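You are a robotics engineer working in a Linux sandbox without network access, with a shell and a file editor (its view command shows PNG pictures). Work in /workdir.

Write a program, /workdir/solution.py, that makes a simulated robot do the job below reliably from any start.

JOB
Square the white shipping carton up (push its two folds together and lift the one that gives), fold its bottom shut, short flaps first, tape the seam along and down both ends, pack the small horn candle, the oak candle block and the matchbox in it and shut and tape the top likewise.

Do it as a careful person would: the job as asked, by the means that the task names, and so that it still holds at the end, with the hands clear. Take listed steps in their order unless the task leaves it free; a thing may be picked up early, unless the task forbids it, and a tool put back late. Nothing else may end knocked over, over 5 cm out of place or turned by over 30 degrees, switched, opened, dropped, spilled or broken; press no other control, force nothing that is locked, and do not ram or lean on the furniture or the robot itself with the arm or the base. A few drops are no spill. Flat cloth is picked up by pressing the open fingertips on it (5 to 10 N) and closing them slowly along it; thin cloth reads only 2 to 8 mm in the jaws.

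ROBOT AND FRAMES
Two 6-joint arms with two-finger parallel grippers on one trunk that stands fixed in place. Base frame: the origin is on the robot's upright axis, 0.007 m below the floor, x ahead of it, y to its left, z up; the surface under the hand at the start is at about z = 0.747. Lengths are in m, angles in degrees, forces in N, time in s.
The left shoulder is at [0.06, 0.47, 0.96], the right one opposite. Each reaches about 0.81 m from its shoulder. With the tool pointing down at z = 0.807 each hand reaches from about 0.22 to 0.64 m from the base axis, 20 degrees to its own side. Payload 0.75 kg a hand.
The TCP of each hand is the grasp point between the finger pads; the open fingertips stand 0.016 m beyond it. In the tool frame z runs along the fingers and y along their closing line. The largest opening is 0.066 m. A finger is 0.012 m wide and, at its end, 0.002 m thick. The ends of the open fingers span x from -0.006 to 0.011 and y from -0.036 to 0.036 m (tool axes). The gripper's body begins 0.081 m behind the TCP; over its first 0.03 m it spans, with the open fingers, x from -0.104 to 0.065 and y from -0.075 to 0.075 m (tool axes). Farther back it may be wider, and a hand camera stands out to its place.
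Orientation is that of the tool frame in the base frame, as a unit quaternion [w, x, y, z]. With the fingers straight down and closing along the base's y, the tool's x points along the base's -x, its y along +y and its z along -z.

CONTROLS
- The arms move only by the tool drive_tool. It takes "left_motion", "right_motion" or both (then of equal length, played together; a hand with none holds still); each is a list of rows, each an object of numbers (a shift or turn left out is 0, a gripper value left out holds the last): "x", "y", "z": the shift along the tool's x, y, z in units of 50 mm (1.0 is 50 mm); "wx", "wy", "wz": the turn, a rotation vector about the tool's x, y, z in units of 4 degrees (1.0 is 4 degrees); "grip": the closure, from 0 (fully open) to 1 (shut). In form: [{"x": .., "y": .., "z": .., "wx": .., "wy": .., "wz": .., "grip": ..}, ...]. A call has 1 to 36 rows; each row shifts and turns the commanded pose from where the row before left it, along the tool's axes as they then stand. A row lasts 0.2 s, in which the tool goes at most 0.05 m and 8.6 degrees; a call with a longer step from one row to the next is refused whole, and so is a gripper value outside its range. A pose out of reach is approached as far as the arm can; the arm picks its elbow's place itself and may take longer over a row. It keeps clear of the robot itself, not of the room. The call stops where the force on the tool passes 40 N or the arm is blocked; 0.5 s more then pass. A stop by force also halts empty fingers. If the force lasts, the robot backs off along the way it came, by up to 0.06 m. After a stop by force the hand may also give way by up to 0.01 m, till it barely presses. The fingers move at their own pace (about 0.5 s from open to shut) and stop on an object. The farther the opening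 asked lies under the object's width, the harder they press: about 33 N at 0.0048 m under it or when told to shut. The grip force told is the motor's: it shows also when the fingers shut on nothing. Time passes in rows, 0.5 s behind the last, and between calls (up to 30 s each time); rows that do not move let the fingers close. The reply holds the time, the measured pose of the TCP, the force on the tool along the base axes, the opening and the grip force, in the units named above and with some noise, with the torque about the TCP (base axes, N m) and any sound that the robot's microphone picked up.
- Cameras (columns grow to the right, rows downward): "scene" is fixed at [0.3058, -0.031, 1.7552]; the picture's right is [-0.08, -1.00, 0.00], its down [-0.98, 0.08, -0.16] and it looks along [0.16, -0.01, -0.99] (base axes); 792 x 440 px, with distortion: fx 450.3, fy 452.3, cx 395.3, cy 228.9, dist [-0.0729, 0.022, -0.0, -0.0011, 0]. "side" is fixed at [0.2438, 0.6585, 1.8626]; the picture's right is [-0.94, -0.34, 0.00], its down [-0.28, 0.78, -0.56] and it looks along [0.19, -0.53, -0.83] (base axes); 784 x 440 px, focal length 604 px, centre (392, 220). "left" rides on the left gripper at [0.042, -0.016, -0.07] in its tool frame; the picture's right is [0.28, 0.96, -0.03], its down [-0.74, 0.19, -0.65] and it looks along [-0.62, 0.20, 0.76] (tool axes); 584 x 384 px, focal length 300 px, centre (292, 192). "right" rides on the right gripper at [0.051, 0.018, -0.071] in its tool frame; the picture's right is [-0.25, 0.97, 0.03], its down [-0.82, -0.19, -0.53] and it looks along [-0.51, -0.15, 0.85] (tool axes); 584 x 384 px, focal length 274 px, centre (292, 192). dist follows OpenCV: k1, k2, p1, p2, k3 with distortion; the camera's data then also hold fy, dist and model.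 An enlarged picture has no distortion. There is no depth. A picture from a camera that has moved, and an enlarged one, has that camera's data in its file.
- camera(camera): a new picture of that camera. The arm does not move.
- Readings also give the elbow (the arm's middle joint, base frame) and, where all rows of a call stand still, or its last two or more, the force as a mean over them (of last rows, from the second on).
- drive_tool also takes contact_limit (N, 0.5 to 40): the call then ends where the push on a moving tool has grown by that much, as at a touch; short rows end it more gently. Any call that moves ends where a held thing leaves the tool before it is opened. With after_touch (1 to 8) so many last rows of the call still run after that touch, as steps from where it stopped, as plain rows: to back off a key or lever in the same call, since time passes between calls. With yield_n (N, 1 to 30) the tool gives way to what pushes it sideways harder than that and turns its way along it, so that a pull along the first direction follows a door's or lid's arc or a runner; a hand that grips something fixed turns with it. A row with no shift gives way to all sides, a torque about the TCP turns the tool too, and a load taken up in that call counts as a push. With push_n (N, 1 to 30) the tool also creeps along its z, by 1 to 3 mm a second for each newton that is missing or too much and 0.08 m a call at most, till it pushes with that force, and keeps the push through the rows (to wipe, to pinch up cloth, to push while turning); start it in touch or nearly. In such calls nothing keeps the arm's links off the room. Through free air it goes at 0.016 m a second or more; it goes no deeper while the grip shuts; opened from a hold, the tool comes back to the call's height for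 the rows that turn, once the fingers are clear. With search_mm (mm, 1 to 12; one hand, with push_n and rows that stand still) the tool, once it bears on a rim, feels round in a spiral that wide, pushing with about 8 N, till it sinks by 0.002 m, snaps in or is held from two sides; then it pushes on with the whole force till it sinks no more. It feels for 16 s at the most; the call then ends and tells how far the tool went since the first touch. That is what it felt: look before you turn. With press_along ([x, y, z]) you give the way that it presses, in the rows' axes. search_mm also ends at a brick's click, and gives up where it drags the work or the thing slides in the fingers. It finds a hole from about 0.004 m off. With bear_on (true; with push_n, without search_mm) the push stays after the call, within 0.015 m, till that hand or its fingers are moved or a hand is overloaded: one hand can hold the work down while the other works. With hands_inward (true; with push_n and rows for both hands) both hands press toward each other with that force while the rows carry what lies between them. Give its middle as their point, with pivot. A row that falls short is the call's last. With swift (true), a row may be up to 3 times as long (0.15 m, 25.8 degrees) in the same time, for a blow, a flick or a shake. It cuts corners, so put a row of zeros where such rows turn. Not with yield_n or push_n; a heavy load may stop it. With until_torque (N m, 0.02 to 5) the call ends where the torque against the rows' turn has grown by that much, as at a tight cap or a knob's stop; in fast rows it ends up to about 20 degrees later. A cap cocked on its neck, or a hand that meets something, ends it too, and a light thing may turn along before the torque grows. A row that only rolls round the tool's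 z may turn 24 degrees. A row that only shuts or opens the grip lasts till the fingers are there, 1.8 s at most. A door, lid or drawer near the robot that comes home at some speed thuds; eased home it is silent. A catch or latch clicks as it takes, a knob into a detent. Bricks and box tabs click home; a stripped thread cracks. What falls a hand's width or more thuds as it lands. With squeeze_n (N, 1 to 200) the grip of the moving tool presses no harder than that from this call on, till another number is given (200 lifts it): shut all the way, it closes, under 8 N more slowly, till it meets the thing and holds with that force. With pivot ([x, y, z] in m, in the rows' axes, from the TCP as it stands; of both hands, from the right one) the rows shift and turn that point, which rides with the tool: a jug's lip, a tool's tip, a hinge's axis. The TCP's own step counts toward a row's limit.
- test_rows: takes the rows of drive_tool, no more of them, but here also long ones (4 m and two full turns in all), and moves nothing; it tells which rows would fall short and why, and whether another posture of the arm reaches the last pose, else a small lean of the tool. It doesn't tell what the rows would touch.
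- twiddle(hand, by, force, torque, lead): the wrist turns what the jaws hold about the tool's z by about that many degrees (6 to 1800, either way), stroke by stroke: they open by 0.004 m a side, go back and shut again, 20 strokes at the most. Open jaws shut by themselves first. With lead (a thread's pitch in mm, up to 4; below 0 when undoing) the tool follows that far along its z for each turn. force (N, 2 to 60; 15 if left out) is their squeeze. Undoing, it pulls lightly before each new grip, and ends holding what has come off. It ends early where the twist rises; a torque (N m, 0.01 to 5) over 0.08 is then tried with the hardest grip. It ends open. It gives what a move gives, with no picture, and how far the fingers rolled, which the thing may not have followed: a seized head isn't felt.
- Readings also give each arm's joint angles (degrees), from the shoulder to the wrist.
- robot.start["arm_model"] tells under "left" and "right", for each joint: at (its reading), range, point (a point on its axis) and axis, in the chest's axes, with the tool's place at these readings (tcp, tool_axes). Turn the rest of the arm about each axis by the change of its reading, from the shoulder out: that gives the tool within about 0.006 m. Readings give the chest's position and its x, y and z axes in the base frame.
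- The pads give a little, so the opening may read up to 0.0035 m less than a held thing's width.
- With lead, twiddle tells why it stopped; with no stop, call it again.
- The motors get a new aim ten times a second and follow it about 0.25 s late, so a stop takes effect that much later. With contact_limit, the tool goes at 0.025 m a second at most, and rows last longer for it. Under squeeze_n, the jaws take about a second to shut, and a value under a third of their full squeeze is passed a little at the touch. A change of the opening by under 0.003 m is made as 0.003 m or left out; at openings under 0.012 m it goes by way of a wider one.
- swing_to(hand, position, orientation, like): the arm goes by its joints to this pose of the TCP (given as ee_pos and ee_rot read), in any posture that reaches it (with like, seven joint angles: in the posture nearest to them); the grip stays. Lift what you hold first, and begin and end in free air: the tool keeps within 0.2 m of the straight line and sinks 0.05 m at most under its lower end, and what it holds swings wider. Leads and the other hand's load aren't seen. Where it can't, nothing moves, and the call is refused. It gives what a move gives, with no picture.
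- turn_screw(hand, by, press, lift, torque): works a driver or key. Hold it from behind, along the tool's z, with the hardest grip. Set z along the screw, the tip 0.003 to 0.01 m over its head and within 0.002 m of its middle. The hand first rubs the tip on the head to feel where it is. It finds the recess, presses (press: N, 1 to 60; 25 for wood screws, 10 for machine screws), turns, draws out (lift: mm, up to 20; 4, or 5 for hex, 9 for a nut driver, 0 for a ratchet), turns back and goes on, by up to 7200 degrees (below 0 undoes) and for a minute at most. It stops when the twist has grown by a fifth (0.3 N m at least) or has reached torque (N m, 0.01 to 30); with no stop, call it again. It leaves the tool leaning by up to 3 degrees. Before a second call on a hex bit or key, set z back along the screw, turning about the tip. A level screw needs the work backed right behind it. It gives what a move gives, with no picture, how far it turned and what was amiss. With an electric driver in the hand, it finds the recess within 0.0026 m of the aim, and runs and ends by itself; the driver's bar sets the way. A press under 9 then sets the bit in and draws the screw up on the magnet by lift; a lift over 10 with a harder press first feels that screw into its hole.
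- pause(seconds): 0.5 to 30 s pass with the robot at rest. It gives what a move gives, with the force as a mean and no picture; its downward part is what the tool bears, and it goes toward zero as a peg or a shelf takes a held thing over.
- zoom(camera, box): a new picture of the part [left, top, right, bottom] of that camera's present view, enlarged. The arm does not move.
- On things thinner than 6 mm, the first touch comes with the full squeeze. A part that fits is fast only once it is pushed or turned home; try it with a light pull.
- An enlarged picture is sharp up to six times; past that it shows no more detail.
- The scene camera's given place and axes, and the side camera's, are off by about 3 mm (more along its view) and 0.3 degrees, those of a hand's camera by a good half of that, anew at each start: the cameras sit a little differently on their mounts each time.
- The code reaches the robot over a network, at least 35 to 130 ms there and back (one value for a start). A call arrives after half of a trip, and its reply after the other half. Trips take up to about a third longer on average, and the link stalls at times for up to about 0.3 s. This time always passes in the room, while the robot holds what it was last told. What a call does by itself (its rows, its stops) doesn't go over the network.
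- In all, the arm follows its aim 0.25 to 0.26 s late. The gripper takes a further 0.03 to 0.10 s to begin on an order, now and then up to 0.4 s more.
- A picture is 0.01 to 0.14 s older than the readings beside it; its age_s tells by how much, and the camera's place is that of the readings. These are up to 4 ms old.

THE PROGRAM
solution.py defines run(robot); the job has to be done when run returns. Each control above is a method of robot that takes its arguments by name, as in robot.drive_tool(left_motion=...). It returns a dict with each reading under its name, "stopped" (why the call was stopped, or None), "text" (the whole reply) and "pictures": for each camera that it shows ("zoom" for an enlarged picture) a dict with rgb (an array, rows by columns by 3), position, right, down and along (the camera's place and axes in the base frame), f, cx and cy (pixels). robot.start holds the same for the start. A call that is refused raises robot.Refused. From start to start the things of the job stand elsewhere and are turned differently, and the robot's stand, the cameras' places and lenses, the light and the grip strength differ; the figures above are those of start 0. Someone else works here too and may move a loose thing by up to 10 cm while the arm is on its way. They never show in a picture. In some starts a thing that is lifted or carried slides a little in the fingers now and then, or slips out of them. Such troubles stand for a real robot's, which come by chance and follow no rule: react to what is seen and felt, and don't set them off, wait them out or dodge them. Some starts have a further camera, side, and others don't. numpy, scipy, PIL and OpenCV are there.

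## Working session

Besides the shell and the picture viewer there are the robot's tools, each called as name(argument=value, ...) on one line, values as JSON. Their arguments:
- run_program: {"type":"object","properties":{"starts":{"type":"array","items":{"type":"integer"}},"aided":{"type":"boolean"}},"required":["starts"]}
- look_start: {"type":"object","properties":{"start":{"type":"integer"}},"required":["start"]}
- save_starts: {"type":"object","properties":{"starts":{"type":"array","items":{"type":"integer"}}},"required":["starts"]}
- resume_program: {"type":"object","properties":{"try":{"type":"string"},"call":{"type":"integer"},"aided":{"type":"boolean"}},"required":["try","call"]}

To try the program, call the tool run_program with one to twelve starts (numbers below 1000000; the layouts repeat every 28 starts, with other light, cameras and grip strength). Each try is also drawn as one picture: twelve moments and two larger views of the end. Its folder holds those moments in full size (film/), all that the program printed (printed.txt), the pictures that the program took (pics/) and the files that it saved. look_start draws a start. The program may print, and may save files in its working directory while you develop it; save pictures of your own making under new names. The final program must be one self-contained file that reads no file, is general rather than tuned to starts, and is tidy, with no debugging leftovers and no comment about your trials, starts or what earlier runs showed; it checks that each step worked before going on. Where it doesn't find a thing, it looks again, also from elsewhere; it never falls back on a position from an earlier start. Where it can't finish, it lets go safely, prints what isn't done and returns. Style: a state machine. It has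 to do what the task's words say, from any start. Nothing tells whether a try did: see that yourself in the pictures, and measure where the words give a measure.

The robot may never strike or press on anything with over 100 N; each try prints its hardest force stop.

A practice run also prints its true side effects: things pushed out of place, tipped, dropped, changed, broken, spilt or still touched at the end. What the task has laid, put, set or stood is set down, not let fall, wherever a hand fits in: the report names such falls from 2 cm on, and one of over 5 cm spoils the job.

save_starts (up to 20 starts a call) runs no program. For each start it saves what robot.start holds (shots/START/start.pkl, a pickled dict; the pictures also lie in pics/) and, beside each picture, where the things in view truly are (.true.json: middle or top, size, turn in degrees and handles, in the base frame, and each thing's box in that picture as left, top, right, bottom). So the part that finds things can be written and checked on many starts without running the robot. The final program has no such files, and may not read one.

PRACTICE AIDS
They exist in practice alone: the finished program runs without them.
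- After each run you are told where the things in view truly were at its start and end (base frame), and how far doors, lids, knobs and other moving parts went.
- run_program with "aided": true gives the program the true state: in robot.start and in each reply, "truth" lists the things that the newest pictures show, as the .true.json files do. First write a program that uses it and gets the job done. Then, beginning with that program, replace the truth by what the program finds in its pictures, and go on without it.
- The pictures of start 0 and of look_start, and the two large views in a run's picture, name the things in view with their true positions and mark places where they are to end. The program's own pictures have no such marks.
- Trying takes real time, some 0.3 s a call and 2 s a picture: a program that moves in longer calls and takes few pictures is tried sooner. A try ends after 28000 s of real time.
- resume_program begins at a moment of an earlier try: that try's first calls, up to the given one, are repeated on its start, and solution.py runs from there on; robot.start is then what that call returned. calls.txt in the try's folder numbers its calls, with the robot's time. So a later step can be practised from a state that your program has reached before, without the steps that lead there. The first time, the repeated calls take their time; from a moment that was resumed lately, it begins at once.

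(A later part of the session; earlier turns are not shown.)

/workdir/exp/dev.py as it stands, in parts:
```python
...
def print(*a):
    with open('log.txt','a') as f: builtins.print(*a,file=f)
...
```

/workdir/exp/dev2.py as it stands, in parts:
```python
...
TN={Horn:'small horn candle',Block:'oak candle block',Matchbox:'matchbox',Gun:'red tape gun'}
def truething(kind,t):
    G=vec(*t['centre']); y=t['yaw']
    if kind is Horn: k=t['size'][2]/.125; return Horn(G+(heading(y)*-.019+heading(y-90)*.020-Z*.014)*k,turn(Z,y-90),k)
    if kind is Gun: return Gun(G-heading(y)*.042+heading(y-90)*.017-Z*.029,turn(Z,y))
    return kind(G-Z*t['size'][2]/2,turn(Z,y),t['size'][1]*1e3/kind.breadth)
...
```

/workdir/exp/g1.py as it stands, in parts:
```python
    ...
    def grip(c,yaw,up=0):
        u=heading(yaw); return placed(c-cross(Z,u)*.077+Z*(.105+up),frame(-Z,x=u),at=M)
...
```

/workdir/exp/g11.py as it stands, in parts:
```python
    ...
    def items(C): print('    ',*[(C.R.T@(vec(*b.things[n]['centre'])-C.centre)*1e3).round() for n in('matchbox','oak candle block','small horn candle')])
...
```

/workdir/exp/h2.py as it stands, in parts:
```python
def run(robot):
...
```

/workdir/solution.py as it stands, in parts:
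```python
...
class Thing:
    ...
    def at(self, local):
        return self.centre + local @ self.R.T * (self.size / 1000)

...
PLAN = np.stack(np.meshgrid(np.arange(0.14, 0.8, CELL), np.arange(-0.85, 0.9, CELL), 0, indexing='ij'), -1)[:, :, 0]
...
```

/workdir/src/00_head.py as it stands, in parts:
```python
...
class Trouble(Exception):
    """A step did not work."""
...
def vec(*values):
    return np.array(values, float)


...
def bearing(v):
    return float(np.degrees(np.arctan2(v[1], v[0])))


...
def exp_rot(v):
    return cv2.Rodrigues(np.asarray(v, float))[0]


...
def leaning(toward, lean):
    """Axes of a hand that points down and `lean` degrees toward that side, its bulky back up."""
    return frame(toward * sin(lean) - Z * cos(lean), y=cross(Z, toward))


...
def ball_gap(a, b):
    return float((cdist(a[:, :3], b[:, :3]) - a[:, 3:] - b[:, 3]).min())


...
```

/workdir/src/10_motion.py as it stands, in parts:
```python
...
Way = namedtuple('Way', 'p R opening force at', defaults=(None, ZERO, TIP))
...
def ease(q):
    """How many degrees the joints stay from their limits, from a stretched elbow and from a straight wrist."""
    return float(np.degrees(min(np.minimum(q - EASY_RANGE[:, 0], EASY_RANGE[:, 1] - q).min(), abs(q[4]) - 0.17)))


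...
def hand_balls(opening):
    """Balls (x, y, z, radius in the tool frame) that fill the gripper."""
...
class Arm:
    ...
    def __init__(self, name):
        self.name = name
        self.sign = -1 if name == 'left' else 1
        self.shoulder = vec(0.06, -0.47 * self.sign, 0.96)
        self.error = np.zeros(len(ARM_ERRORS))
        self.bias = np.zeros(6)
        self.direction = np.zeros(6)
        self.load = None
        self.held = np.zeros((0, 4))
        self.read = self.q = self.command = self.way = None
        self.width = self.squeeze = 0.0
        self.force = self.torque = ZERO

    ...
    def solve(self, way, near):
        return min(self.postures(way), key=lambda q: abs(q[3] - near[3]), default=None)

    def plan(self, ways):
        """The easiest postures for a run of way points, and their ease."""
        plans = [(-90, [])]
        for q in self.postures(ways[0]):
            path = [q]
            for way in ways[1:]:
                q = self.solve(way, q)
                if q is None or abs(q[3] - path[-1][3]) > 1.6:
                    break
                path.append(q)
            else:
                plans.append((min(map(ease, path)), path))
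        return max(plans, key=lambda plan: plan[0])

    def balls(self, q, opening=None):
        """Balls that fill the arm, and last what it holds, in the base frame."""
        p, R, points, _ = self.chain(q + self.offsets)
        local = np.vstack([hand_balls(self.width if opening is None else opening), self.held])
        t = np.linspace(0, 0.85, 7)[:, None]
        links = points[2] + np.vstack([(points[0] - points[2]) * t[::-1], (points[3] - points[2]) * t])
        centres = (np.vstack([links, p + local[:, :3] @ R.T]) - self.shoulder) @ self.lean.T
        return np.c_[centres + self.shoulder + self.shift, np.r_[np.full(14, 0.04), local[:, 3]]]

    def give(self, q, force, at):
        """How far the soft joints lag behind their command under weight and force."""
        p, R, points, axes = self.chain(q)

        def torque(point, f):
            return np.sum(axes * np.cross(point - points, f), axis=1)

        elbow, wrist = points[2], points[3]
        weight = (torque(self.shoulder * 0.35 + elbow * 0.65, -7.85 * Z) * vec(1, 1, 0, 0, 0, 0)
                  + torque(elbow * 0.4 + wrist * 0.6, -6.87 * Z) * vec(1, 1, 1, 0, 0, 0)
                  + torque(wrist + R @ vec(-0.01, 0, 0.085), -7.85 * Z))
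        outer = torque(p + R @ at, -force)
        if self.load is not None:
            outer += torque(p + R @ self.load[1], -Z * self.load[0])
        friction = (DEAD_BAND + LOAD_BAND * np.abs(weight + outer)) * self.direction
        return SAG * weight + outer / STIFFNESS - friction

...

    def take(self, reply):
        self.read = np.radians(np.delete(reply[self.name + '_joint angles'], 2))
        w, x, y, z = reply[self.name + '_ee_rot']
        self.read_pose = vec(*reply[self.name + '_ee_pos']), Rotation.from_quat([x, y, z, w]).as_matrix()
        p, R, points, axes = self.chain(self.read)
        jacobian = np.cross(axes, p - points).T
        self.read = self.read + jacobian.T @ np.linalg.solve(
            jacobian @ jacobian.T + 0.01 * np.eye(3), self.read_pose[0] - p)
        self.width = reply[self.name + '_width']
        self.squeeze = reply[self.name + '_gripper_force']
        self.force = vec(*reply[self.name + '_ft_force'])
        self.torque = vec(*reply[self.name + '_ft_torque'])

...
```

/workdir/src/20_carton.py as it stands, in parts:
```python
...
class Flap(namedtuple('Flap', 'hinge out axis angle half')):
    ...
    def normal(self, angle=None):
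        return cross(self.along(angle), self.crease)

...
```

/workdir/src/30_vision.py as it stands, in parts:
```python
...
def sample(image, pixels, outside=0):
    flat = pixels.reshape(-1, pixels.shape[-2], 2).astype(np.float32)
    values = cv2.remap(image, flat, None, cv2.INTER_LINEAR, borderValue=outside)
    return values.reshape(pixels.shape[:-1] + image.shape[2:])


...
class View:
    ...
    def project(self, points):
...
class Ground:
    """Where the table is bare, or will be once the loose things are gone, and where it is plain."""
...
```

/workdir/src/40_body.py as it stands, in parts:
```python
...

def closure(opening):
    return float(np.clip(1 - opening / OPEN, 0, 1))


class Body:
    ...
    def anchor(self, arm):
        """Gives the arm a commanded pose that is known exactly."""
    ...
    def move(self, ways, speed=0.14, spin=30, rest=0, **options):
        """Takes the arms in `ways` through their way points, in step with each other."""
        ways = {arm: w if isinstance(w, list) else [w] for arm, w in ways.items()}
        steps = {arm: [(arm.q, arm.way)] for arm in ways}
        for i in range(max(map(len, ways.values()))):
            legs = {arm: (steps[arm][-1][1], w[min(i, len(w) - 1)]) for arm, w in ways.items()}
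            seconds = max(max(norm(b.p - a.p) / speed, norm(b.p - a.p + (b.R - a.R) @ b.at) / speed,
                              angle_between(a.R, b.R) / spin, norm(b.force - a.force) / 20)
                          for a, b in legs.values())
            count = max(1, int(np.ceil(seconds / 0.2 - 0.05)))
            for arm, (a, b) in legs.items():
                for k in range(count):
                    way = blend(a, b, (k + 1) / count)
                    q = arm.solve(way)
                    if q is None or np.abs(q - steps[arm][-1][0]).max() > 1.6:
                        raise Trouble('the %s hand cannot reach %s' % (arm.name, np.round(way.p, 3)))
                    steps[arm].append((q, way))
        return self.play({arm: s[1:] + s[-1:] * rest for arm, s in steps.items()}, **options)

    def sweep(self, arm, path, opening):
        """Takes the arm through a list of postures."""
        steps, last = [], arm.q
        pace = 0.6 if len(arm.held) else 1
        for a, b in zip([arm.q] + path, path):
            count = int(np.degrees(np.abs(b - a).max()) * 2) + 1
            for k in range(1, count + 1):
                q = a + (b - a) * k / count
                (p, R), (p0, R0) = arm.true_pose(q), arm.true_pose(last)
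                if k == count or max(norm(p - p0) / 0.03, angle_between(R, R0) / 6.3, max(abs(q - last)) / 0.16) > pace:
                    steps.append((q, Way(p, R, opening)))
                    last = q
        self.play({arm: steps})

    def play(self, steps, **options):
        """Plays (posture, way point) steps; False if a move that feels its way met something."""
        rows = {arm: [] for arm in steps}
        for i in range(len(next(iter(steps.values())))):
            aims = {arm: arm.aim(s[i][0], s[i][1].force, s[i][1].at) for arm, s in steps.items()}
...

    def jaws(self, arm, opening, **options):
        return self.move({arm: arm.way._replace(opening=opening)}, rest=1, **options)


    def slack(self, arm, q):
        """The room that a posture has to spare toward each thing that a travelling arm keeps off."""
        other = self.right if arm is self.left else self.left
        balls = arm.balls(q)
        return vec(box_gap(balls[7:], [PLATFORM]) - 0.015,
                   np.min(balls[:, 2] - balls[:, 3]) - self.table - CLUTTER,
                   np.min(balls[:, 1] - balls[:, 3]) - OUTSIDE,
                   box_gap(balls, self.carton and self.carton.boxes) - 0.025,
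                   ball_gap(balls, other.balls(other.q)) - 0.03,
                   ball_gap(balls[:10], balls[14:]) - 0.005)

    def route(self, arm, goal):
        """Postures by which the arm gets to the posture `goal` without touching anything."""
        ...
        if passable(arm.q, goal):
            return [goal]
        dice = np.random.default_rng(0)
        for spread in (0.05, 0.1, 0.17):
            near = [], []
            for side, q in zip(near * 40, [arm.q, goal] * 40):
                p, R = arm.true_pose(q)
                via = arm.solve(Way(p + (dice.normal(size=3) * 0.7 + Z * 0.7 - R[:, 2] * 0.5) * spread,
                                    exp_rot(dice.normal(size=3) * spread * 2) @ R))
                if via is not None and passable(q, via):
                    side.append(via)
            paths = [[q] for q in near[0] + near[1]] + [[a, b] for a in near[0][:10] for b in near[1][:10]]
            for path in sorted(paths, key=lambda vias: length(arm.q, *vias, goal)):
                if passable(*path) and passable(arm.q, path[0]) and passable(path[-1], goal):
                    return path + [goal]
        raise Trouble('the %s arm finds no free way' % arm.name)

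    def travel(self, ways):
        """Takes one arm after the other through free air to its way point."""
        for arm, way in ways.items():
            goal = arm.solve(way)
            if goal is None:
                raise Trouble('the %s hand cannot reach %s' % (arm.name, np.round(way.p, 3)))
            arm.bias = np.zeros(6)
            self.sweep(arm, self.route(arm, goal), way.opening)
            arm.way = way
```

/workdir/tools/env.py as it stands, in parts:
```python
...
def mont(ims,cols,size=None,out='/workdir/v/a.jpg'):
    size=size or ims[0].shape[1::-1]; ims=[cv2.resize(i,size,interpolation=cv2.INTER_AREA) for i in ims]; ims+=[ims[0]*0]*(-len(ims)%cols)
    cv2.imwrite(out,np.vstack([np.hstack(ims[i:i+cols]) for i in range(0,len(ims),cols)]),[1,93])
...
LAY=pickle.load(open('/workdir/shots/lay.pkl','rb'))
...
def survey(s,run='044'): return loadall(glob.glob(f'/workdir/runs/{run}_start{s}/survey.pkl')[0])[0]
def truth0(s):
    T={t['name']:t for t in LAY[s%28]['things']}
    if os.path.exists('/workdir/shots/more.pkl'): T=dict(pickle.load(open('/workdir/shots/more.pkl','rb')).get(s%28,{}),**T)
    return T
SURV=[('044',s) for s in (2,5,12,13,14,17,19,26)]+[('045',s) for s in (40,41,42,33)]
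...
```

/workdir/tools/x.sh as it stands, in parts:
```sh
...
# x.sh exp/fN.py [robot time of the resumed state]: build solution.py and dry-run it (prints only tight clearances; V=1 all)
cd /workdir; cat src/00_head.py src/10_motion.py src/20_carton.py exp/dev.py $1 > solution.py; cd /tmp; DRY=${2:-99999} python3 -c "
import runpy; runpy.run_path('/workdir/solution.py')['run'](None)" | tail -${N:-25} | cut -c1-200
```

```bash
cd /workdir && for f in g6 g9 g10 g11 h2; do echo "#### $f"; cat exp/$f.py; done
```

```text
#### g6
def main(robot):
    b=Dev(robot,resume='030'); L,Rr=b.arms; c,u=vec(.4105,-.0515,.874),heading(1); a=cross(Z,u); top=c+Z*.0525; s=-u; Rr.bias*=0; b.mem.update(c=c,u=u); ROL[:2]=-.186,-.037
    def w(x,z,th,fx=0,fz=0): return placed(top+(u*x+Z*z)/1e3,frame(a,x=Z*cos(th)-s*sin(th)),force=u*fx+Z*fz,at=ROL)
    def go(tag,*ws,speed=.04):
        b.move({Rr:list(ws)},speed=speed); b.pic('right'); r,t=roller(b); p,R=Rr.pose()
        if b.clock<0: return b.show(tag)
        print(tag,b.clock,'read',((Rr.point(ROL)-top)*1e3).round(),'true',((r-top)*1e3).round(),(t*1e3).round(),Rr.force.round(),'T %.2f'%((Rr.torque-cross(R@Rr.load[1],-Z*4.5))@a),Rr.width)
    go('pre',w(140,-34,5))
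    for f in(1,2,3,4,6): go(f'wall{f}',w(126,-34,5,-f))
    for z in(-25,-8): go('up',w(126,z,5,-6))
    go('corner',w(128,-6,5),w(126,24,0),w(101,24,-8),w(101,12,-10),w(101,12,-10,0,-9))
    go('half',w(40,12,-8,0,-9))
    TL=vec(.011,0,.016); RL=frame(-Z*cos(55)-a*sin(55),x=-Z); PL=top+a*.052
    b.move({L:L.shifted(Z*.04+s*.03)},speed=.05); b.to({L:[L.shifted(a*.12),placed(PL+Z*.05+a*.05,RL,at=TL),placed(PL+Z*.03,RL,at=TL)]}); b.move({L:[placed(PL,RL,at=TL),placed(PL,RL,at=TL,force=-Z*18)]},speed=.05)
    go('end',w(-101,12,-12,0,-9))
    go('corner',w(-101,19,-15),w(-122,16,-35),w(-132,-8,-55)); go('in',w(-126,-8,-55,7))
    go('down',w(-126,-22,-55,7)); go('down',w(-126,-35,-55,7)); go('down',w(-126,-52,-55,7)); go('back',w(-126,-38,-55,7))
    for k in range(1,6): go('off',w(-126-12*k,-38-5*k,-55+8*k))
    b.zoom('scene',top,.2)
    b.move({L:L.shifted(Z*.06+a*.08)}); b.move({Rr:[w(-160,60,-20),w(0,100,-20)]}); b.move({Rr:Rr.shifted(-a*.12)})
    b.to({L:Way(vec(.23,.04,.90),frame(heading(-50)-Z*.9,x=-Z))}); b.pic('left'); b.show('near')
    b.to({L:[Way(vec(.4,.12,1.),frame(heading(-70)-Z*.9,x=-Z)),Way(vec(.58,.06,.89),frame(heading(-88)-Z*.2,x=X))]}); b.pic('left')
#### g9
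def main(robot):
    b=Dev(robot,resume='038'); L,Rr=b.arms
    c,u,th=tube(b); a=cross(Z,u); z0=c[2]-.127; base=c*vec(1,1,0)+Z*z0; T=vec(.003,0,.016)
    def hand(bear,pitch,roll): return frame(heading(bear)*cos(pitch)-Z*sin(pitch),x=-Z)@turn(Z,roll)
    fc=vec(*b.things['c']['centre']); side=fc-c; side*=np.sign(side@a); side[2]=0
    P=base+side-u*.085+Z*.022; R0=hand(bearing(u),30,0)
    RL=frame(-Z*cos(40)-a*sin(40),x=-Z); top=base+Z*.181-u*.02+a*.035; TL=vec(.011,0,.016)
    b.move({Rr:Rr.shifted(-X*.03+Z*.08)}); b.to({Rr:[placed(P-u*.09+Z*.12-a*.15,R0,at=T),placed(P-u*.05+Z*.06,R0,at=T)],L:placed(top+Z*.06,RL,at=TL)},.03); b.show('to')
    b.move({L:[placed(top,RL,.06,at=TL),placed(top,RL,.06,at=TL,force=-Z*14)],Rr:placed(P-u*.04+Z*.01,R0,.024,at=T)},speed=.06); b.pic('right'); b.show('pre')
    b.move({Rr:[placed(P-u*.028,R0,at=T),placed(P,R0,at=T,force=u*4)]},speed=.03); b.pic('right'); b.pic('scene'); b.show('in')
    b.jaws(Rr,0); b.move({Rr:Rr.shifted(),L:L.shifted()}); b.move({L:[L.shifted(Z*.04),Way(vec(.36,.24,1.0),RL)]}); b.pic('scene'); b.show('pinched')
    mid=R0.T@(base+Z*.09-P)+T
    E=vec(.44,-.05,z0); B=10; u2=heading(B); a2=cross(Z,u2)
    b.move({Rr:Rr.shifted(Z*.05)},speed=.06); b.pic('scene'); b.show('lift')
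    for t in (.25,.5,.75,1):
        W=[placed((base*(1-s)+E*s)+Z*.17,hand(B*s,30-30*s,-180*s),at=mid) for s in(t-.125,t)]
        b.move({Rr:W},spin=25); b.pic('scene'); b.show(f'roll{t}')
    foot=E-a2*.077+u2*.114
    for k in (30,20,10,0):
        b.move({Rr:placed(foot+turn(a2,k)@(-u2*.199+Z*.159),hand(B,0,180),at=T)},speed=.05); b.pic('scene'); b.show(f'down{k}')
    b.zoom('scene',E+Z*.1,.3); b.mem['E']=E; b.save()
#### g10
def main(robot):
    b=Dev(robot,resume='040'); L,Rr=b.arms; T=vec(.003,0,.016)
    c,u,th=tube(b); a=cross(Z,u); z0=.747; base=c*vec(1,1,0)+Z*z0
    P=base+a*.076-u*.065+Z*.155; R=leaning(u,0)
    b.to({L:[placed(P+Z*.07+Y*.1,R,at=T),placed(P+Z*.05,R,at=T)]},.024); b.move({L:placed(P,R,at=T)},speed=.06); b.jaws(L,0); b.pic('scene'); b.show('pinch')
    W={h:h.way for h in b.arms}
    def flare(f,o,half): return {h:[swung(W[h],base-o*h.sign*half+Z*.105,cross(Z,-o*h.sign),k) for k in f] for h in b.arms}
    b.move(flare([15,30,45],a,.075)); b.pic('scene'); b.show('flared'); b.wait(3); b.move(flare([35,22],a,.075))
    b.move({h:h.shifted(opening=.02) for h in b.arms},rest=2); b.move({Rr:[Rr.shifted(-u*.035+Z*.01),Rr.shifted(-u*.03+Z*.12)],L:[L.shifted(Z*.04+a*.02),L.shifted(Z*.08+a*.12)]}); c,u,th=tube(b); b.show('one')
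    base=c*vec(1,1,0)+Z*z0; a=cross(Z,u); Q=turn(u,22); R=Q@leaning(-u,0); P=base-a*.076+Z*.105+Q@Z*.05
    b.to({Rr:placed(P+Q@Z*.07,R,at=T)},.03); b.move({Rr:placed(P,R,at=T)},speed=.06); b.jaws(Rr,0); b.show('pinch')
    A=vec(.385,-.05,z0); w=Rr.way; d=-90-bearing(u)
    b.move({Rr:[swung(w,base,Z,d*t,(A-base)*t+Z*.004*(t<1)) for t in np.linspace(0,1,9)]}); b.jaws(Rr,.025); b.move({Rr:[Rr.shifted(-Rr.way.R[:,2]*.05),Rr.shifted(-Rr.way.R[:,2]*.05+vec(0,-.15,.02))]})
    c,u,th=tube(b); b.show('turned')
    if b.clock<0: c,u=A,-Y
    u=-u*np.sign(u[1])
    base=c*vec(1,1,0)+Z*z0; a=cross(Z,u); R=leaning(a,0)
    W={h:placed(base+u*h.sign*(.1 if h is Rr else .112)+Z*.15,R,at=T) for h in b.arms}
    b.to({h:W[h]._replace(p=W[h].p+Z*.06) for h in b.arms},.055); b.move(W,speed=.06); b.move({h:W[h]._replace(opening=0) for h in b.arms},rest=2); b.pic('scene'); b.show('pinch2')
    b.move(flare([15,30,45],-u,.11)); b.pic('scene'); b.show('flared'); b.wait(3); b.move(flare([35,22],-u,.11))
    b.move({h:h.shifted(opening=.025) for h in b.arms},rest=2); b.move({h:h.shifted(-h.way.R[:,2]*.06) for h in b.arms}); b.move({Rr:Rr.shifted(vec(-.05,-.1,0)),L:L.shifted(vec(-.05,.2,0))})
    for name,(pu,pa,roll) in (('matchbox',(.052,.038,20)),('oak candle block',(-.005,.036,20)),('small horn candle',(.015,-.04,-20))):
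        c,u,th=tube(b); b.show('free')
        if b.clock<0: c,u=A,-Y
        u=-u*np.sign(u[1])
        base=c*vec(1,1,0)+Z*z0; a=cross(Z,u)
        t=b.things[name]; G=vec(*t['centre']); out=bearing(G-L.shoulder)
        if 'horn' in name: G=G-heading(t['yaw'])*.015-heading(t['yaw']+90)*.019; d=heading(t['yaw']-90-20); h=.008; op=.06
        elif 'oak' in name: d=heading(out+wrap(t['yaw']-out,90)); G=G+d*.01; h=.012; op=.066
        else: d=heading(out+wrap(t['yaw']-out,180)); G=G-d*.008; h=.006; op=.066
        G[2]=z0+h; R=leaning(d,25)
        b.to({L:placed(G+Z*.1,R,at=T)},op); b.pic('left'); b.move({L:placed(G,R,at=T)},speed=.06); b.jaws(L,0,squeeze_n=12); b.show('grip'); wd=L.width
        b.move({L:L.shifted(Z*.08)},speed=.06); b.pic('left'); b.show('lifted'); print(b.things[name]['centre'],b.things[name]['tilt'],L.torque)
        Q=turn(u,roll); R=Q@leaning(u,25); P=base+u*pu+a*pa+Z*(.008+h+.009); up=Q@Z
        b.to({L:[placed(vec(.4,.16,z0+.22),R,at=T),placed(P+Z*.19-u*(pu+.03),R,at=T)]}); b.show('over')
        b.move({L:placed(P+Z*.08-u*(pu+.03)*.35,R,at=T)},speed=.08); b.pic('scene'); b.show('half')
        b.move({L:placed(P,R,at=T)},speed=.05); b.pic('left'); b.pic('scene'); b.show('down')
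        b.jaws(L,min(.066,wd+.012),squeeze_n=200); b.move({L:[L.shifted(up*.04-u*.01),L.shifted(Z*.19-u*(pu+.03))]},speed=.08); b.move({L:L.shifted(Y*.22)}); b.zoom('scene',base,.25); b.show('out')
        t=b.things[name]; r=vec(*t['centre'])-base; print(name,r@u,r@a,r[2],t['tilt'])
#### g11
def main(robot):
    b=Dev(robot,resume='041'); L,Rr=b.arms; T=vec(.004,0,.016); TL=vec(.011,0,.016)
    b.take=lambda r,f=b.take: f(r)
    def see(tag,C):
        C=truecarton(b,C)
        if b.clock<0: b.show(tag)
        else: print(tag,b.clock,cs(C),*[((h.point(h.way.at)-h.way.p-h.way.R@h.way.at)*1e3).round() for h in b.arms])
        return C
    def items(C): print('    ',*[(C.R.T@(vec(*b.things[n]['centre'])-C.centre)*1e3).round() for n in('matchbox','oak candle block','small horn candle')])
    C=see('start',Carton(vec(.385,-.04,.802-float(os.environ.get('LOW',0))),frame(-Z,x=heading(-103)),88,[[88]*4,[-21]*4]))
    def ways(f,r=.035,up=0,F=0):
        W={}
        for h in b.arms:
            p=C.flap(C.facing(-Y*h.sign,SHORT)); a=p.crease*np.sign(p.crease[0]); t=np.interp(f,[-20,60,90],[50,22,8])
            W[h]=placed(p.point(r,f)+p.normal(f)*.004+Z*up,frame(-Z*cos(t)-p.out*sin(t)+a*sin(8)*(t<20),x=-a),0,at=T,force=-p.normal(f)*F)
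        return W
    def seq(fs,**k): return {h:[ways(f,**k)[h] for f in fs] for h in b.arms}
    b.to(ways(-38,.055,up=.01),0); C=see('pre',C)
    b.move(seq([-30,-20],r=.055),speed=.05); b.move(seq([-10,10,30],r=.055,F=4),speed=.05); C=see('30',C)
    b.move(seq([50,70],r=.045,F=5),speed=.05); b.move(seq([90,110,130,145],F=7),speed=.05); C=see('145',C); b.wait(20); C=see('held',C); items(C)
    b.move(seq([120,100,70]),speed=.05); b.move(ways(70,up=.09)); C=see('rel',C)
    p=C.flap(C.facing(-X,LONG)); R=frame(-p.along(),x=-p.crease*np.sign(p.crease[1]))@turn(Y,10); P=p.point(.05)
    b.to({L:Way(vec(.35,.25,1.05),L.way.R)}); b.to({Rr:placed(P+p.along()*.06,R,at=T)},.03); b.move({Rr:placed(P,R,at=T)},speed=.06); b.jaws(Rr,0)
    w=Rr.way; d=-6-bearing(C.R[:,0]); step=(vec(.415,-.11,0)-C.centre)*vec(1,1,0)
    b.move({Rr:[swung(w,C.centre,Z,d*t,step*t+Z*.004*(t<1)) for t in np.linspace(0,1,9)]}); b.jaws(Rr,.025); b.move({Rr:Rr.shifted(-Rr.way.R[:,2]*.05)})
    C=see('turned',C.moved(turn(Z,d),C.centre,step)); items(C)
    def ways(f,r=.06,up=0,out=0,F=0):
        W={}
        for h in b.arms:
            p=C.flap(C.facing(-Y*h.sign,LONG))
            W[h]=placed(p.point(r,f)+p.normal(f)*.002+Z*up+p.out*out,leaning(-p.out,np.interp(f,[-20,10],[70,55])),.06,at=TL,force=-p.normal(f)*F)
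        return W
    b.to(ways(-20,up=.07,out=.05),.06); b.move(ways(-20,out=.02)); b.move(ways(-20),speed=.04); C=see('touch',C)
    for f in(0,30,60,90): b.move(seq([f-15,f],F=5),speed=.05); C=see(f'f{f}',C)
    b.move(ways(90,F=10)); b.wait(15); b.move(seq([70,50,30]),speed=.05); b.move(ways(30,up=.05,out=.1)); C=see('rel',C)
    u=heading(bearing(C.R[:,0])); a=cross(Z,u); top=C.centre-C.R[:,2]*.0525; s=-u
    G,e1,e2=gunframe(b); P=G-e1*.042+e2*.017-Z*.005; R=frame(-Z,x=-e1)
    b.to({Rr:[placed(P+Z*.2,R,at=T),placed(P+Z*.1,R,at=T)]},.05); b.move({Rr:placed(P,R,at=T)},speed=.08); b.jaws(Rr,0); Rr.load=(4.5,vec(-.058,.012,.011)); Rr.held=gunballs()
    b.move({Rr:Rr.shifted(Z*.2)},speed=.06); b.pic('right'); print(roller(b))
    def w(x,z,th,fx=0,fz=0): return placed(top+(u*x+Z*z)/1e3,frame(a,x=Z*cos(th)-s*sin(th)),force=u*fx+Z*fz,at=ROL)
    def go(tag,*ws,speed=.04):
        b.move({Rr:list(ws)},speed=speed); b.pic('right'); r,t=roller(b); p,R=Rr.pose()
        if b.clock<0: return b.show(tag)
        print(tag,b.clock,'true',((r-top)@np.c_[u,a,Z]*1e3).round(),(t*1e3).round(),Rr.force.round(),'T %.2f'%((Rr.torque-cross(R@Rr.load[1],-Z*4.5))@a),b.things['c']['centre'])
    x=w(200,80,-60); go('hover',x._replace(p=x.p-a*.12),w(150,30,0),w(145,-65,5),speed=.12); ROL[:]=roller(b)[1]
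    RL=leaning(heading(-30),42); PL=top+s*.04
    b.to({L:placed(PL+Z*.07,RL,at=TL)},.066)
    b.move({L:[placed(PL+Z*.03,RL,at=TL),placed(PL+Z*.015,RL,at=TL,force=-Z*12),placed(PL,RL,at=TL,force=-Z*20)]},speed=.04); C=see('press',C); top=C.centre-C.R[:,2]*.0525
    go('wall',w(126,-65,5),w(126,-65,5,-6)); go('up',w(126,-8,5,-6))
    go('corner',w(128,-6,5),w(126,24,0),w(101,24,-8),w(101,12,-10),w(101,12,-10,0,-9))
    go('half',w(40,12,-8,0,-9))
    RL=leaning(-a,55); PL=top+a*.052
    b.move({L:L.shifted(Z*.04+s*.03)},speed=.05); b.to({L:[L.shifted(a*.12),placed(PL+Z*.05+a*.05,RL,at=TL),placed(PL+Z*.03,RL,at=TL)]}); b.move({L:[placed(PL,RL,at=TL),placed(PL,RL,at=TL,force=-Z*18)]},speed=.05)
    go('end',w(-101,12,-12,0,-9))
    go('corner',w(-101,19,-15),w(-122,16,-35),w(-132,-8,-50)); go('in',w(-126,-8,-50,7))
    go('down',w(-126,-55,-50,7)); go('back',w(-126,-38,-50,7))
    for k in range(1,6): go('off',w(-126-12*k,-38-3*k,-50+8*k))
    b.move({L:L.shifted(Z*.06+a*.08)}); b.move({Rr:[w(-160,60,-20),w(0,100,-20)]}); b.move({Rr:Rr.shifted(-a*.12)}); b.zoom('scene',top,.2); see('end',C)
#### h2
def run(robot):
    try:
        b=Watch(Rec(robot)); L,Rr=b.arms; s=int(os.getcwd().split('start')[-1])
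        for a in b.arms: b.anchor(a)
        f=b.look_round(); dump((b,b.robot.truth),'survey.pkl')
        G=Ground(b.survey,b.table,b.carton); gun=search(b.survey,Gun,b.table,G.room>-.04).shape
        grips=[(0,24,0)]+[[(0,5,0),(7,8,12),(14,6,25),(14,14,25),(11,22,25),(14,14,33),(4,20,0)],[(14,4,33),(11,28,25),(8,22,12),(8,14,12),(14,22,40),(0,30,0),(14,8,45)]][s>28]
        for x,h,t in grips:
            def way(): return placed(gun.at(vec(x,0,h)),leaning(gun.R[:,0],t),.05)
            if Rr.ease(backed(way(),0,Z*.08))<-3 or b.slack(Rr,Rr.solve(way()))[0]<-.012: log(x,h,t,'unreach'); continue
            b.travel({Rr:backed(way(),0,Z*.08)}); f=fit_thing(b.hand_views(Rr),gun,.01); gun=f.shape
            w=way(); b.move({Rr:backed(w,0,Z*.06)}); b.settle(Rr); b.move({Rr:w},speed=.08); b.jaws(Rr,0,squeeze_n=200); Rr.load=(4.5,w.R.T@(gun.at(vec(62,5,29))-w.p)); w=Rr.way
            b.move({Rr:Rr.shifted(Z*.04)},speed=.06); o=[]
            for n in (200,27,22,18,14,11):
                b.move({Rr:[Rr.shifted(Z*.01,0),Rr.shifted(ZERO,0)]},rest=4,squeeze_n=n); b.take(b.robot.camera(camera='right')); tilt=b.robot.truth['red tape gun'].get('tilt',0); o.append((Rr.squeeze,tilt))
                if tilt>6: break
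            log(x,h,t,round(f.support,2),Rr.width,o)
            b.move({Rr:w},speed=.06); Rr.load=None; b.jaws(Rr,.05); b.move({Rr:Rr.shifted(Z*.08)})
    except Exception: log(traceback.format_exc()[-500:])
```

```bash
cd /workdir
cat > /tmp/l.py <<'E'
exec(open('/workdir/tools/env.py').read())
for s in range(28):
    O,u,a=LAY[s]['flat']; c=O+u*.185; T=truth0(s); o=[]
    for k in (Horn,Block,Matchbox,Gun):
        if TN[k] in T: t=truething(k,T[TN[k]]); o.append(f"{k.__name__[0]}({t.centre[0]:.2f},{t.centre[1]:.2f},{bearing(t.R[:,0]):.0f})")
    for n,t in T.items():
        if 'leaflet' in n or 'easel' in n or 'stand' in n: o.append(f"E({t['centre'][0]:.2f},{t['centre'][1]:.2f})"); break
    print(s,f"F({c[0]:.2f},{c[1]:.2f},{bearing(u):.0f})",*o)
print({n:(t.get('size'),t['centre']) for n,t in truth0(5).items() if 'carton' not in n})
E
python3 /tmp/l.py
```

```text
0 F(0.46,-0.14,-90) H(0.42,0.15,33) B(0.53,0.18,-73) M(0.62,0.19,39)
1 F(0.35,-0.19,-93) H(0.44,0.09,12) B(0.56,-0.03,-55) M(0.54,0.09,-122) G(0.44,-0.42,-16)
2 F(0.46,-0.05,-88) H(0.42,0.21,29) B(0.59,0.25,78) M(0.58,0.17,165) G(0.46,-0.31,-8)
3 F(0.43,-0.16,-67) H(0.40,0.07,25) B(0.52,0.05,-68) M(0.60,-0.05,46) G(0.51,-0.51,-22)
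4 F(0.35,-0.25,-96) H(0.39,-0.00,-11) B(0.52,0.00,52) M(0.60,-0.11,-165) G(0.38,-0.55,-23)
5 F(0.41,-0.29,-108) H(0.37,-0.00,20) B(0.51,-0.01,51) M(0.59,-0.08,90) G(0.38,-0.57,-36)
6 F(0.45,-0.24,-80) H(0.36,0.05,15) B(0.55,0.08,-68) M(0.47,0.06,7) G(0.40,-0.59,55)
7 F(0.39,-0.16,-64) H(0.33,0.13,18) B(0.45,0.17,56) M(0.60,0.11,83) G(0.37,-0.44,-21)
8 F(0.44,-0.09,-100) H(0.36,0.19,28) B(0.48,0.19,-82) M(0.69,0.21,58)
9 F(0.44,-0.15,-102) H(0.37,0.08,-6) B(0.48,0.13,-123) M(0.63,0.12,179) G(0.39,-0.44,-27)
10 F(0.54,-0.23,-86) H(0.37,0.08,-7) B(0.48,0.05,-77) M(0.57,0.11,56) G(0.46,-0.53,17)
11 F(0.39,-0.14,-86) H(0.37,0.17,27) B(0.55,-0.08,-87) M(0.55,0.13,-3) G(0.48,-0.45,7)
12 F(0.33,-0.23,-99) H(0.41,0.04,-6) B(0.54,-0.14,125) M(0.56,0.07,-149) G(0.40,-0.57,44)
13 F(0.44,-0.18,-73) H(0.40,0.07,-5) B(0.61,0.10,13) M(0.62,-0.12,137) G(0.47,-0.58,59)
14 F(0.39,-0.14,-106) H(0.36,0.11,26) B(0.45,0.10,-85) M(0.57,0.04,-84) G(0.42,-0.51,49) E(0.74,-0.16)
15 F(0.40,-0.22,-72) H(0.32,0.05,18) B(0.48,0.05,35) M(0.58,-0.10,109) G(0.47,-0.58,44)
16 F(0.42,-0.12,-86) H(0.37,0.19,11) B(0.47,0.19,91) M(0.60,0.22,-92)
17 F(0.47,-0.17,7) H(0.49,0.00,42) B(0.39,0.14,-20) M(0.59,0.10,36) G(0.42,-0.42,-7) E(0.82,-0.17)
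18 F(0.43,-0.11,-93) H(0.41,0.15,33) B(0.54,0.17,32) M(0.65,0.16,55) G(0.45,-0.44,52)
19 F(0.49,-0.14,-78) H(0.47,0.10,2) B(0.57,0.13,-87) M(0.66,0.12,54) G(0.47,-0.52,11)
20 F(0.40,-0.14,-98) H(0.36,0.14,21) B(0.47,0.13,-149) M(0.61,0.17,-145) G(0.33,-0.42,-37)
21 F(0.44,-0.17,-71) H(0.36,0.10,25) B(0.47,0.07,-8) M(0.58,0.13,-175)
22 F(0.45,-0.04,-120) H(0.37,0.21,14) B(0.51,0.28,-171) M(0.65,0.23,69)
23 F(0.50,-0.16,-69) H(0.44,0.14,17) B(0.55,0.16,-91) M(0.68,0.15,35)
24 F(0.41,-0.17,-93) H(0.40,0.09,16) B(0.57,0.10,-91) M(0.58,0.01,-83) G(0.56,-0.55,46)
25 F(0.47,-0.13,-80) H(0.39,0.16,23) B(0.63,0.22,49) M(0.52,0.12,35)
26 F(0.40,-0.22,-89) H(0.41,0.10,10) B(0.59,0.14,23) M(0.50,0.05,152) G(0.43,-0.48,-6) E(0.78,-0.19)
27 F(0.49,-0.28,-104) H(0.36,-0.02,3) B(0.51,-0.02,62) M(0.62,-0.06,133) G(0.34,-0.63,32)
{'small horn candle': ([0.083, 0.041, 0.123], [0.349, 0.006, 0.752]), 'oak candle block': ([0.057, 0.057, 0.038], [0.508, -0.013, 0.757]), 'matchbox': ([0.073, 0.047, 0.023], [0.592, -0.078, 0.75]), 'folded blue t-shirt': ([0.189, 0.229, 0.021], [0.434, 0.191, 0.748]), 'red tape gun': ([0.307, 0.125, 0.058], [0.42, -0.58, 0.767])}
```

```bash
cd /workdir && cat > /tmp/g.py <<'E'
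exec(open('/workdir/tools/env.py').read()); ims=[]
for r,s in SURV[:6]:
    b,T=survey(s,r); G=Ground(b.survey,b.table,b.carton)
    P=np.array([np.where((sample(v.free,v.project(PLAN+Z*b.table))>.99)[...,None],sample(v.rgb,v.project(PLAN+Z*b.table)),np.nan) for v in b.survey],np.float32)
    import warnings; warnings.simplefilter('ignore')
    im=np.ascontiguousarray(np.nan_to_num(np.nanmedian(P,0)).astype(np.uint8)[...,::-1])
    for m,c in((G.bare,(0,255,255)),(G.plain.astype(np.uint8),(255,0,255))): cv2.drawContours(im,cv2.findContours(m,1,2)[0],-1,c,1)
    im=np.ascontiguousarray(im[::-1,::-1]); cv2.putText(im,str(s),(2,14),0,.5,(255,255,255)); ims.append(im)
mont(ims,2)
E
python3 /tmp/g.py
```

```text
(no output)
```

View /workdir/v/a.jpg

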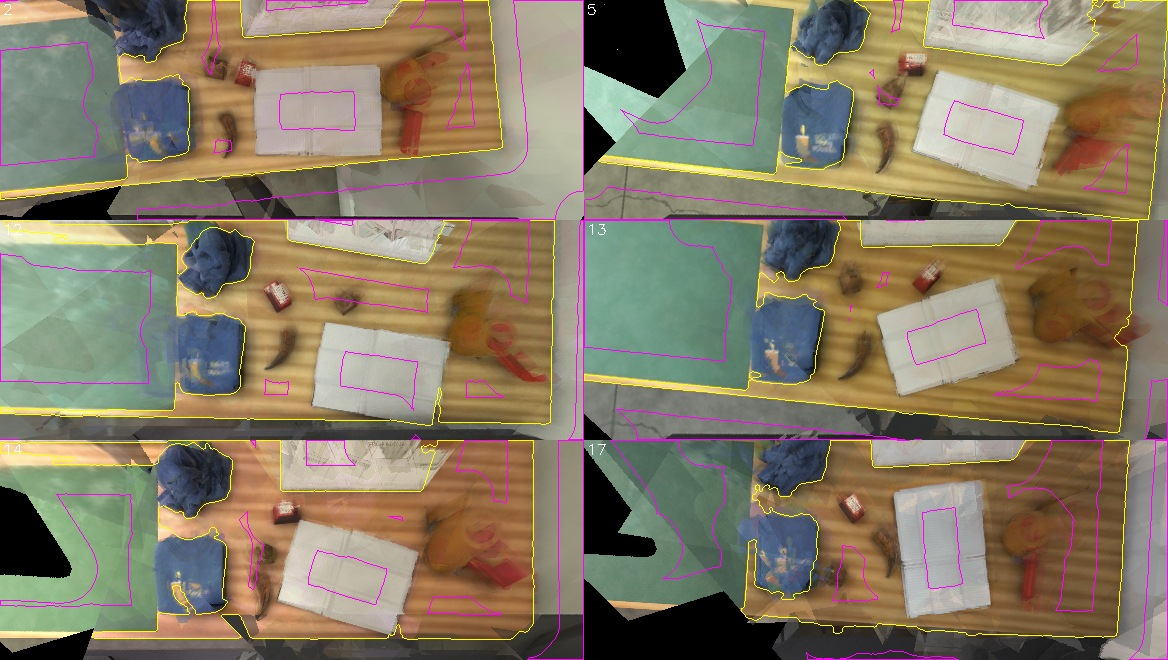

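```bash
cd /workdir && python3 - <<'E'
import re
p='src/40_body.py'; s=open(p).read()
s=s.replace("q = arm.solve(way)\n","q = arm.solve(way, steps[arm][-1][0])\n")
s=s.replace("exp_rot(dice.normal(size=3) * spread * 2) @ R))","exp_rot(dice.normal(size=3) * spread * 2) @ R), q)")
s=s.replace("""        other = self.right if arm is self.left else self.left
        balls = arm.balls(q)
""","""        other, balls = self.other(arm), arm.balls(q)
""")
s=s.replace("""    def take(self, reply):
        self.reply = reply
""","""    def other(self, arm):
        return self.right if arm is self.left else self.left

    def take(self, reply):
        self.reply = reply
""")
s=s.replace("""def closure(opening):""","""def part(runs, first, last=None):
    return {arm: run[first:last] for arm, run in runs.items()}


def closure(opening):""")
s=s.replace("""        self.play({arm: steps})

    def play(""","""        self.play({arm: steps})
        if np.abs(arm.read - arm.q).max() > 0.6:
            self.anchor(arm)
            raise Trouble('the %s arm took another posture' % arm.name)

    def play(""")
s=s.replace("""        return self.move({arm: arm.way._replace(opening=opening)}, rest=1, **options)

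""","""        return self.move({arm: arm.way._replace(opening=opening) for arm in arms}, rest=1, **options)
""").replace("def jaws(self, arm, opening, **options):","def jaws(self, opening, *arms, **options):")
i=s.index("    def travel(self, ways):")
s=s[:i]+'''    def travel(self, arm, goal, way):
        arm.bias = np.zeros(6)
        self.sweep(arm, self.route(arm, goal), way.opening)
        arm.way = way

    def retire(self, arm):
        way = Way(vec(0.4, -0.4 * arm.sign, 1.02), leaning(X, 15))
        self.travel(arm, arm.plan([way])[1][0], way)

    def reach(self, runs):
        """Takes the arms through free air to where their runs begin, in postures that suit the whole runs."""
        paths = {arm: arm.plan(run)[1] for arm, run in runs.items()}
        if not all(paths.values()):
            raise Trouble('the work is out of reach')

        def gap(arm):
            other = self.other(arm)
            return min(ball_gap(arm.balls(q), other.balls(other.q)) for q in paths[arm][:1 if other in runs else None])

        order = sorted(runs, key=gap, reverse=True)
        if gap(order[0]) < 0.06 and not self.other(order[0]).busy:
            self.retire(self.other(order[0]))
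        for arm in order:
            self.travel(arm, paths[arm][0], runs[arm][0])
'''
open(p,'w').write(s)

p='src/10_motion.py'; s=open(p).read()
s=s.replace("""        self.load = None
        self.held = np.zeros((0, 4))
""","""        self.grip = None    # the thing that it carries, in the tool frame
        self.busy = False   # it must stay where it is
""")
s=s.replace("""        local = np.vstack([hand_balls(self.width if opening is None else opening), self.held])
""","""        local = hand_balls(self.width if opening is None else opening)
        if self.grip is not None:
            local = np.vstack([local, self.grip.balls])
""")
s=s.replace("""        if self.load is not None:
            outer += torque(p + R @ self.load[1], -Z * self.load[0])
""","""        if self.grip is not None:
            outer += torque(p + R @ self.grip.at(self.grip.balance), -Z * self.grip.weight)
""")
s=s.replace("""        return max(plans, key=lambda plan: plan[0])
""","""        return max(plans, key=lambda plan: min(plan[0], 6))
""").replace('"""The easiest postures for a run of way points, and their ease."""','"""The ease of a run of way points and its postures, with the wrist bent down where that is easy."""')
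open(p,'w').write(s)

p='src/40_body.py'; s=open(p).read()
s=s.replace("pace = 0.6 if len(arm.held) else 1","pace = 1 if arm.grip is None else 0.6")
open(p,'w').write(s)
E
grep -n "held\|\.load" src/*.py
```

```text
(no output)
```

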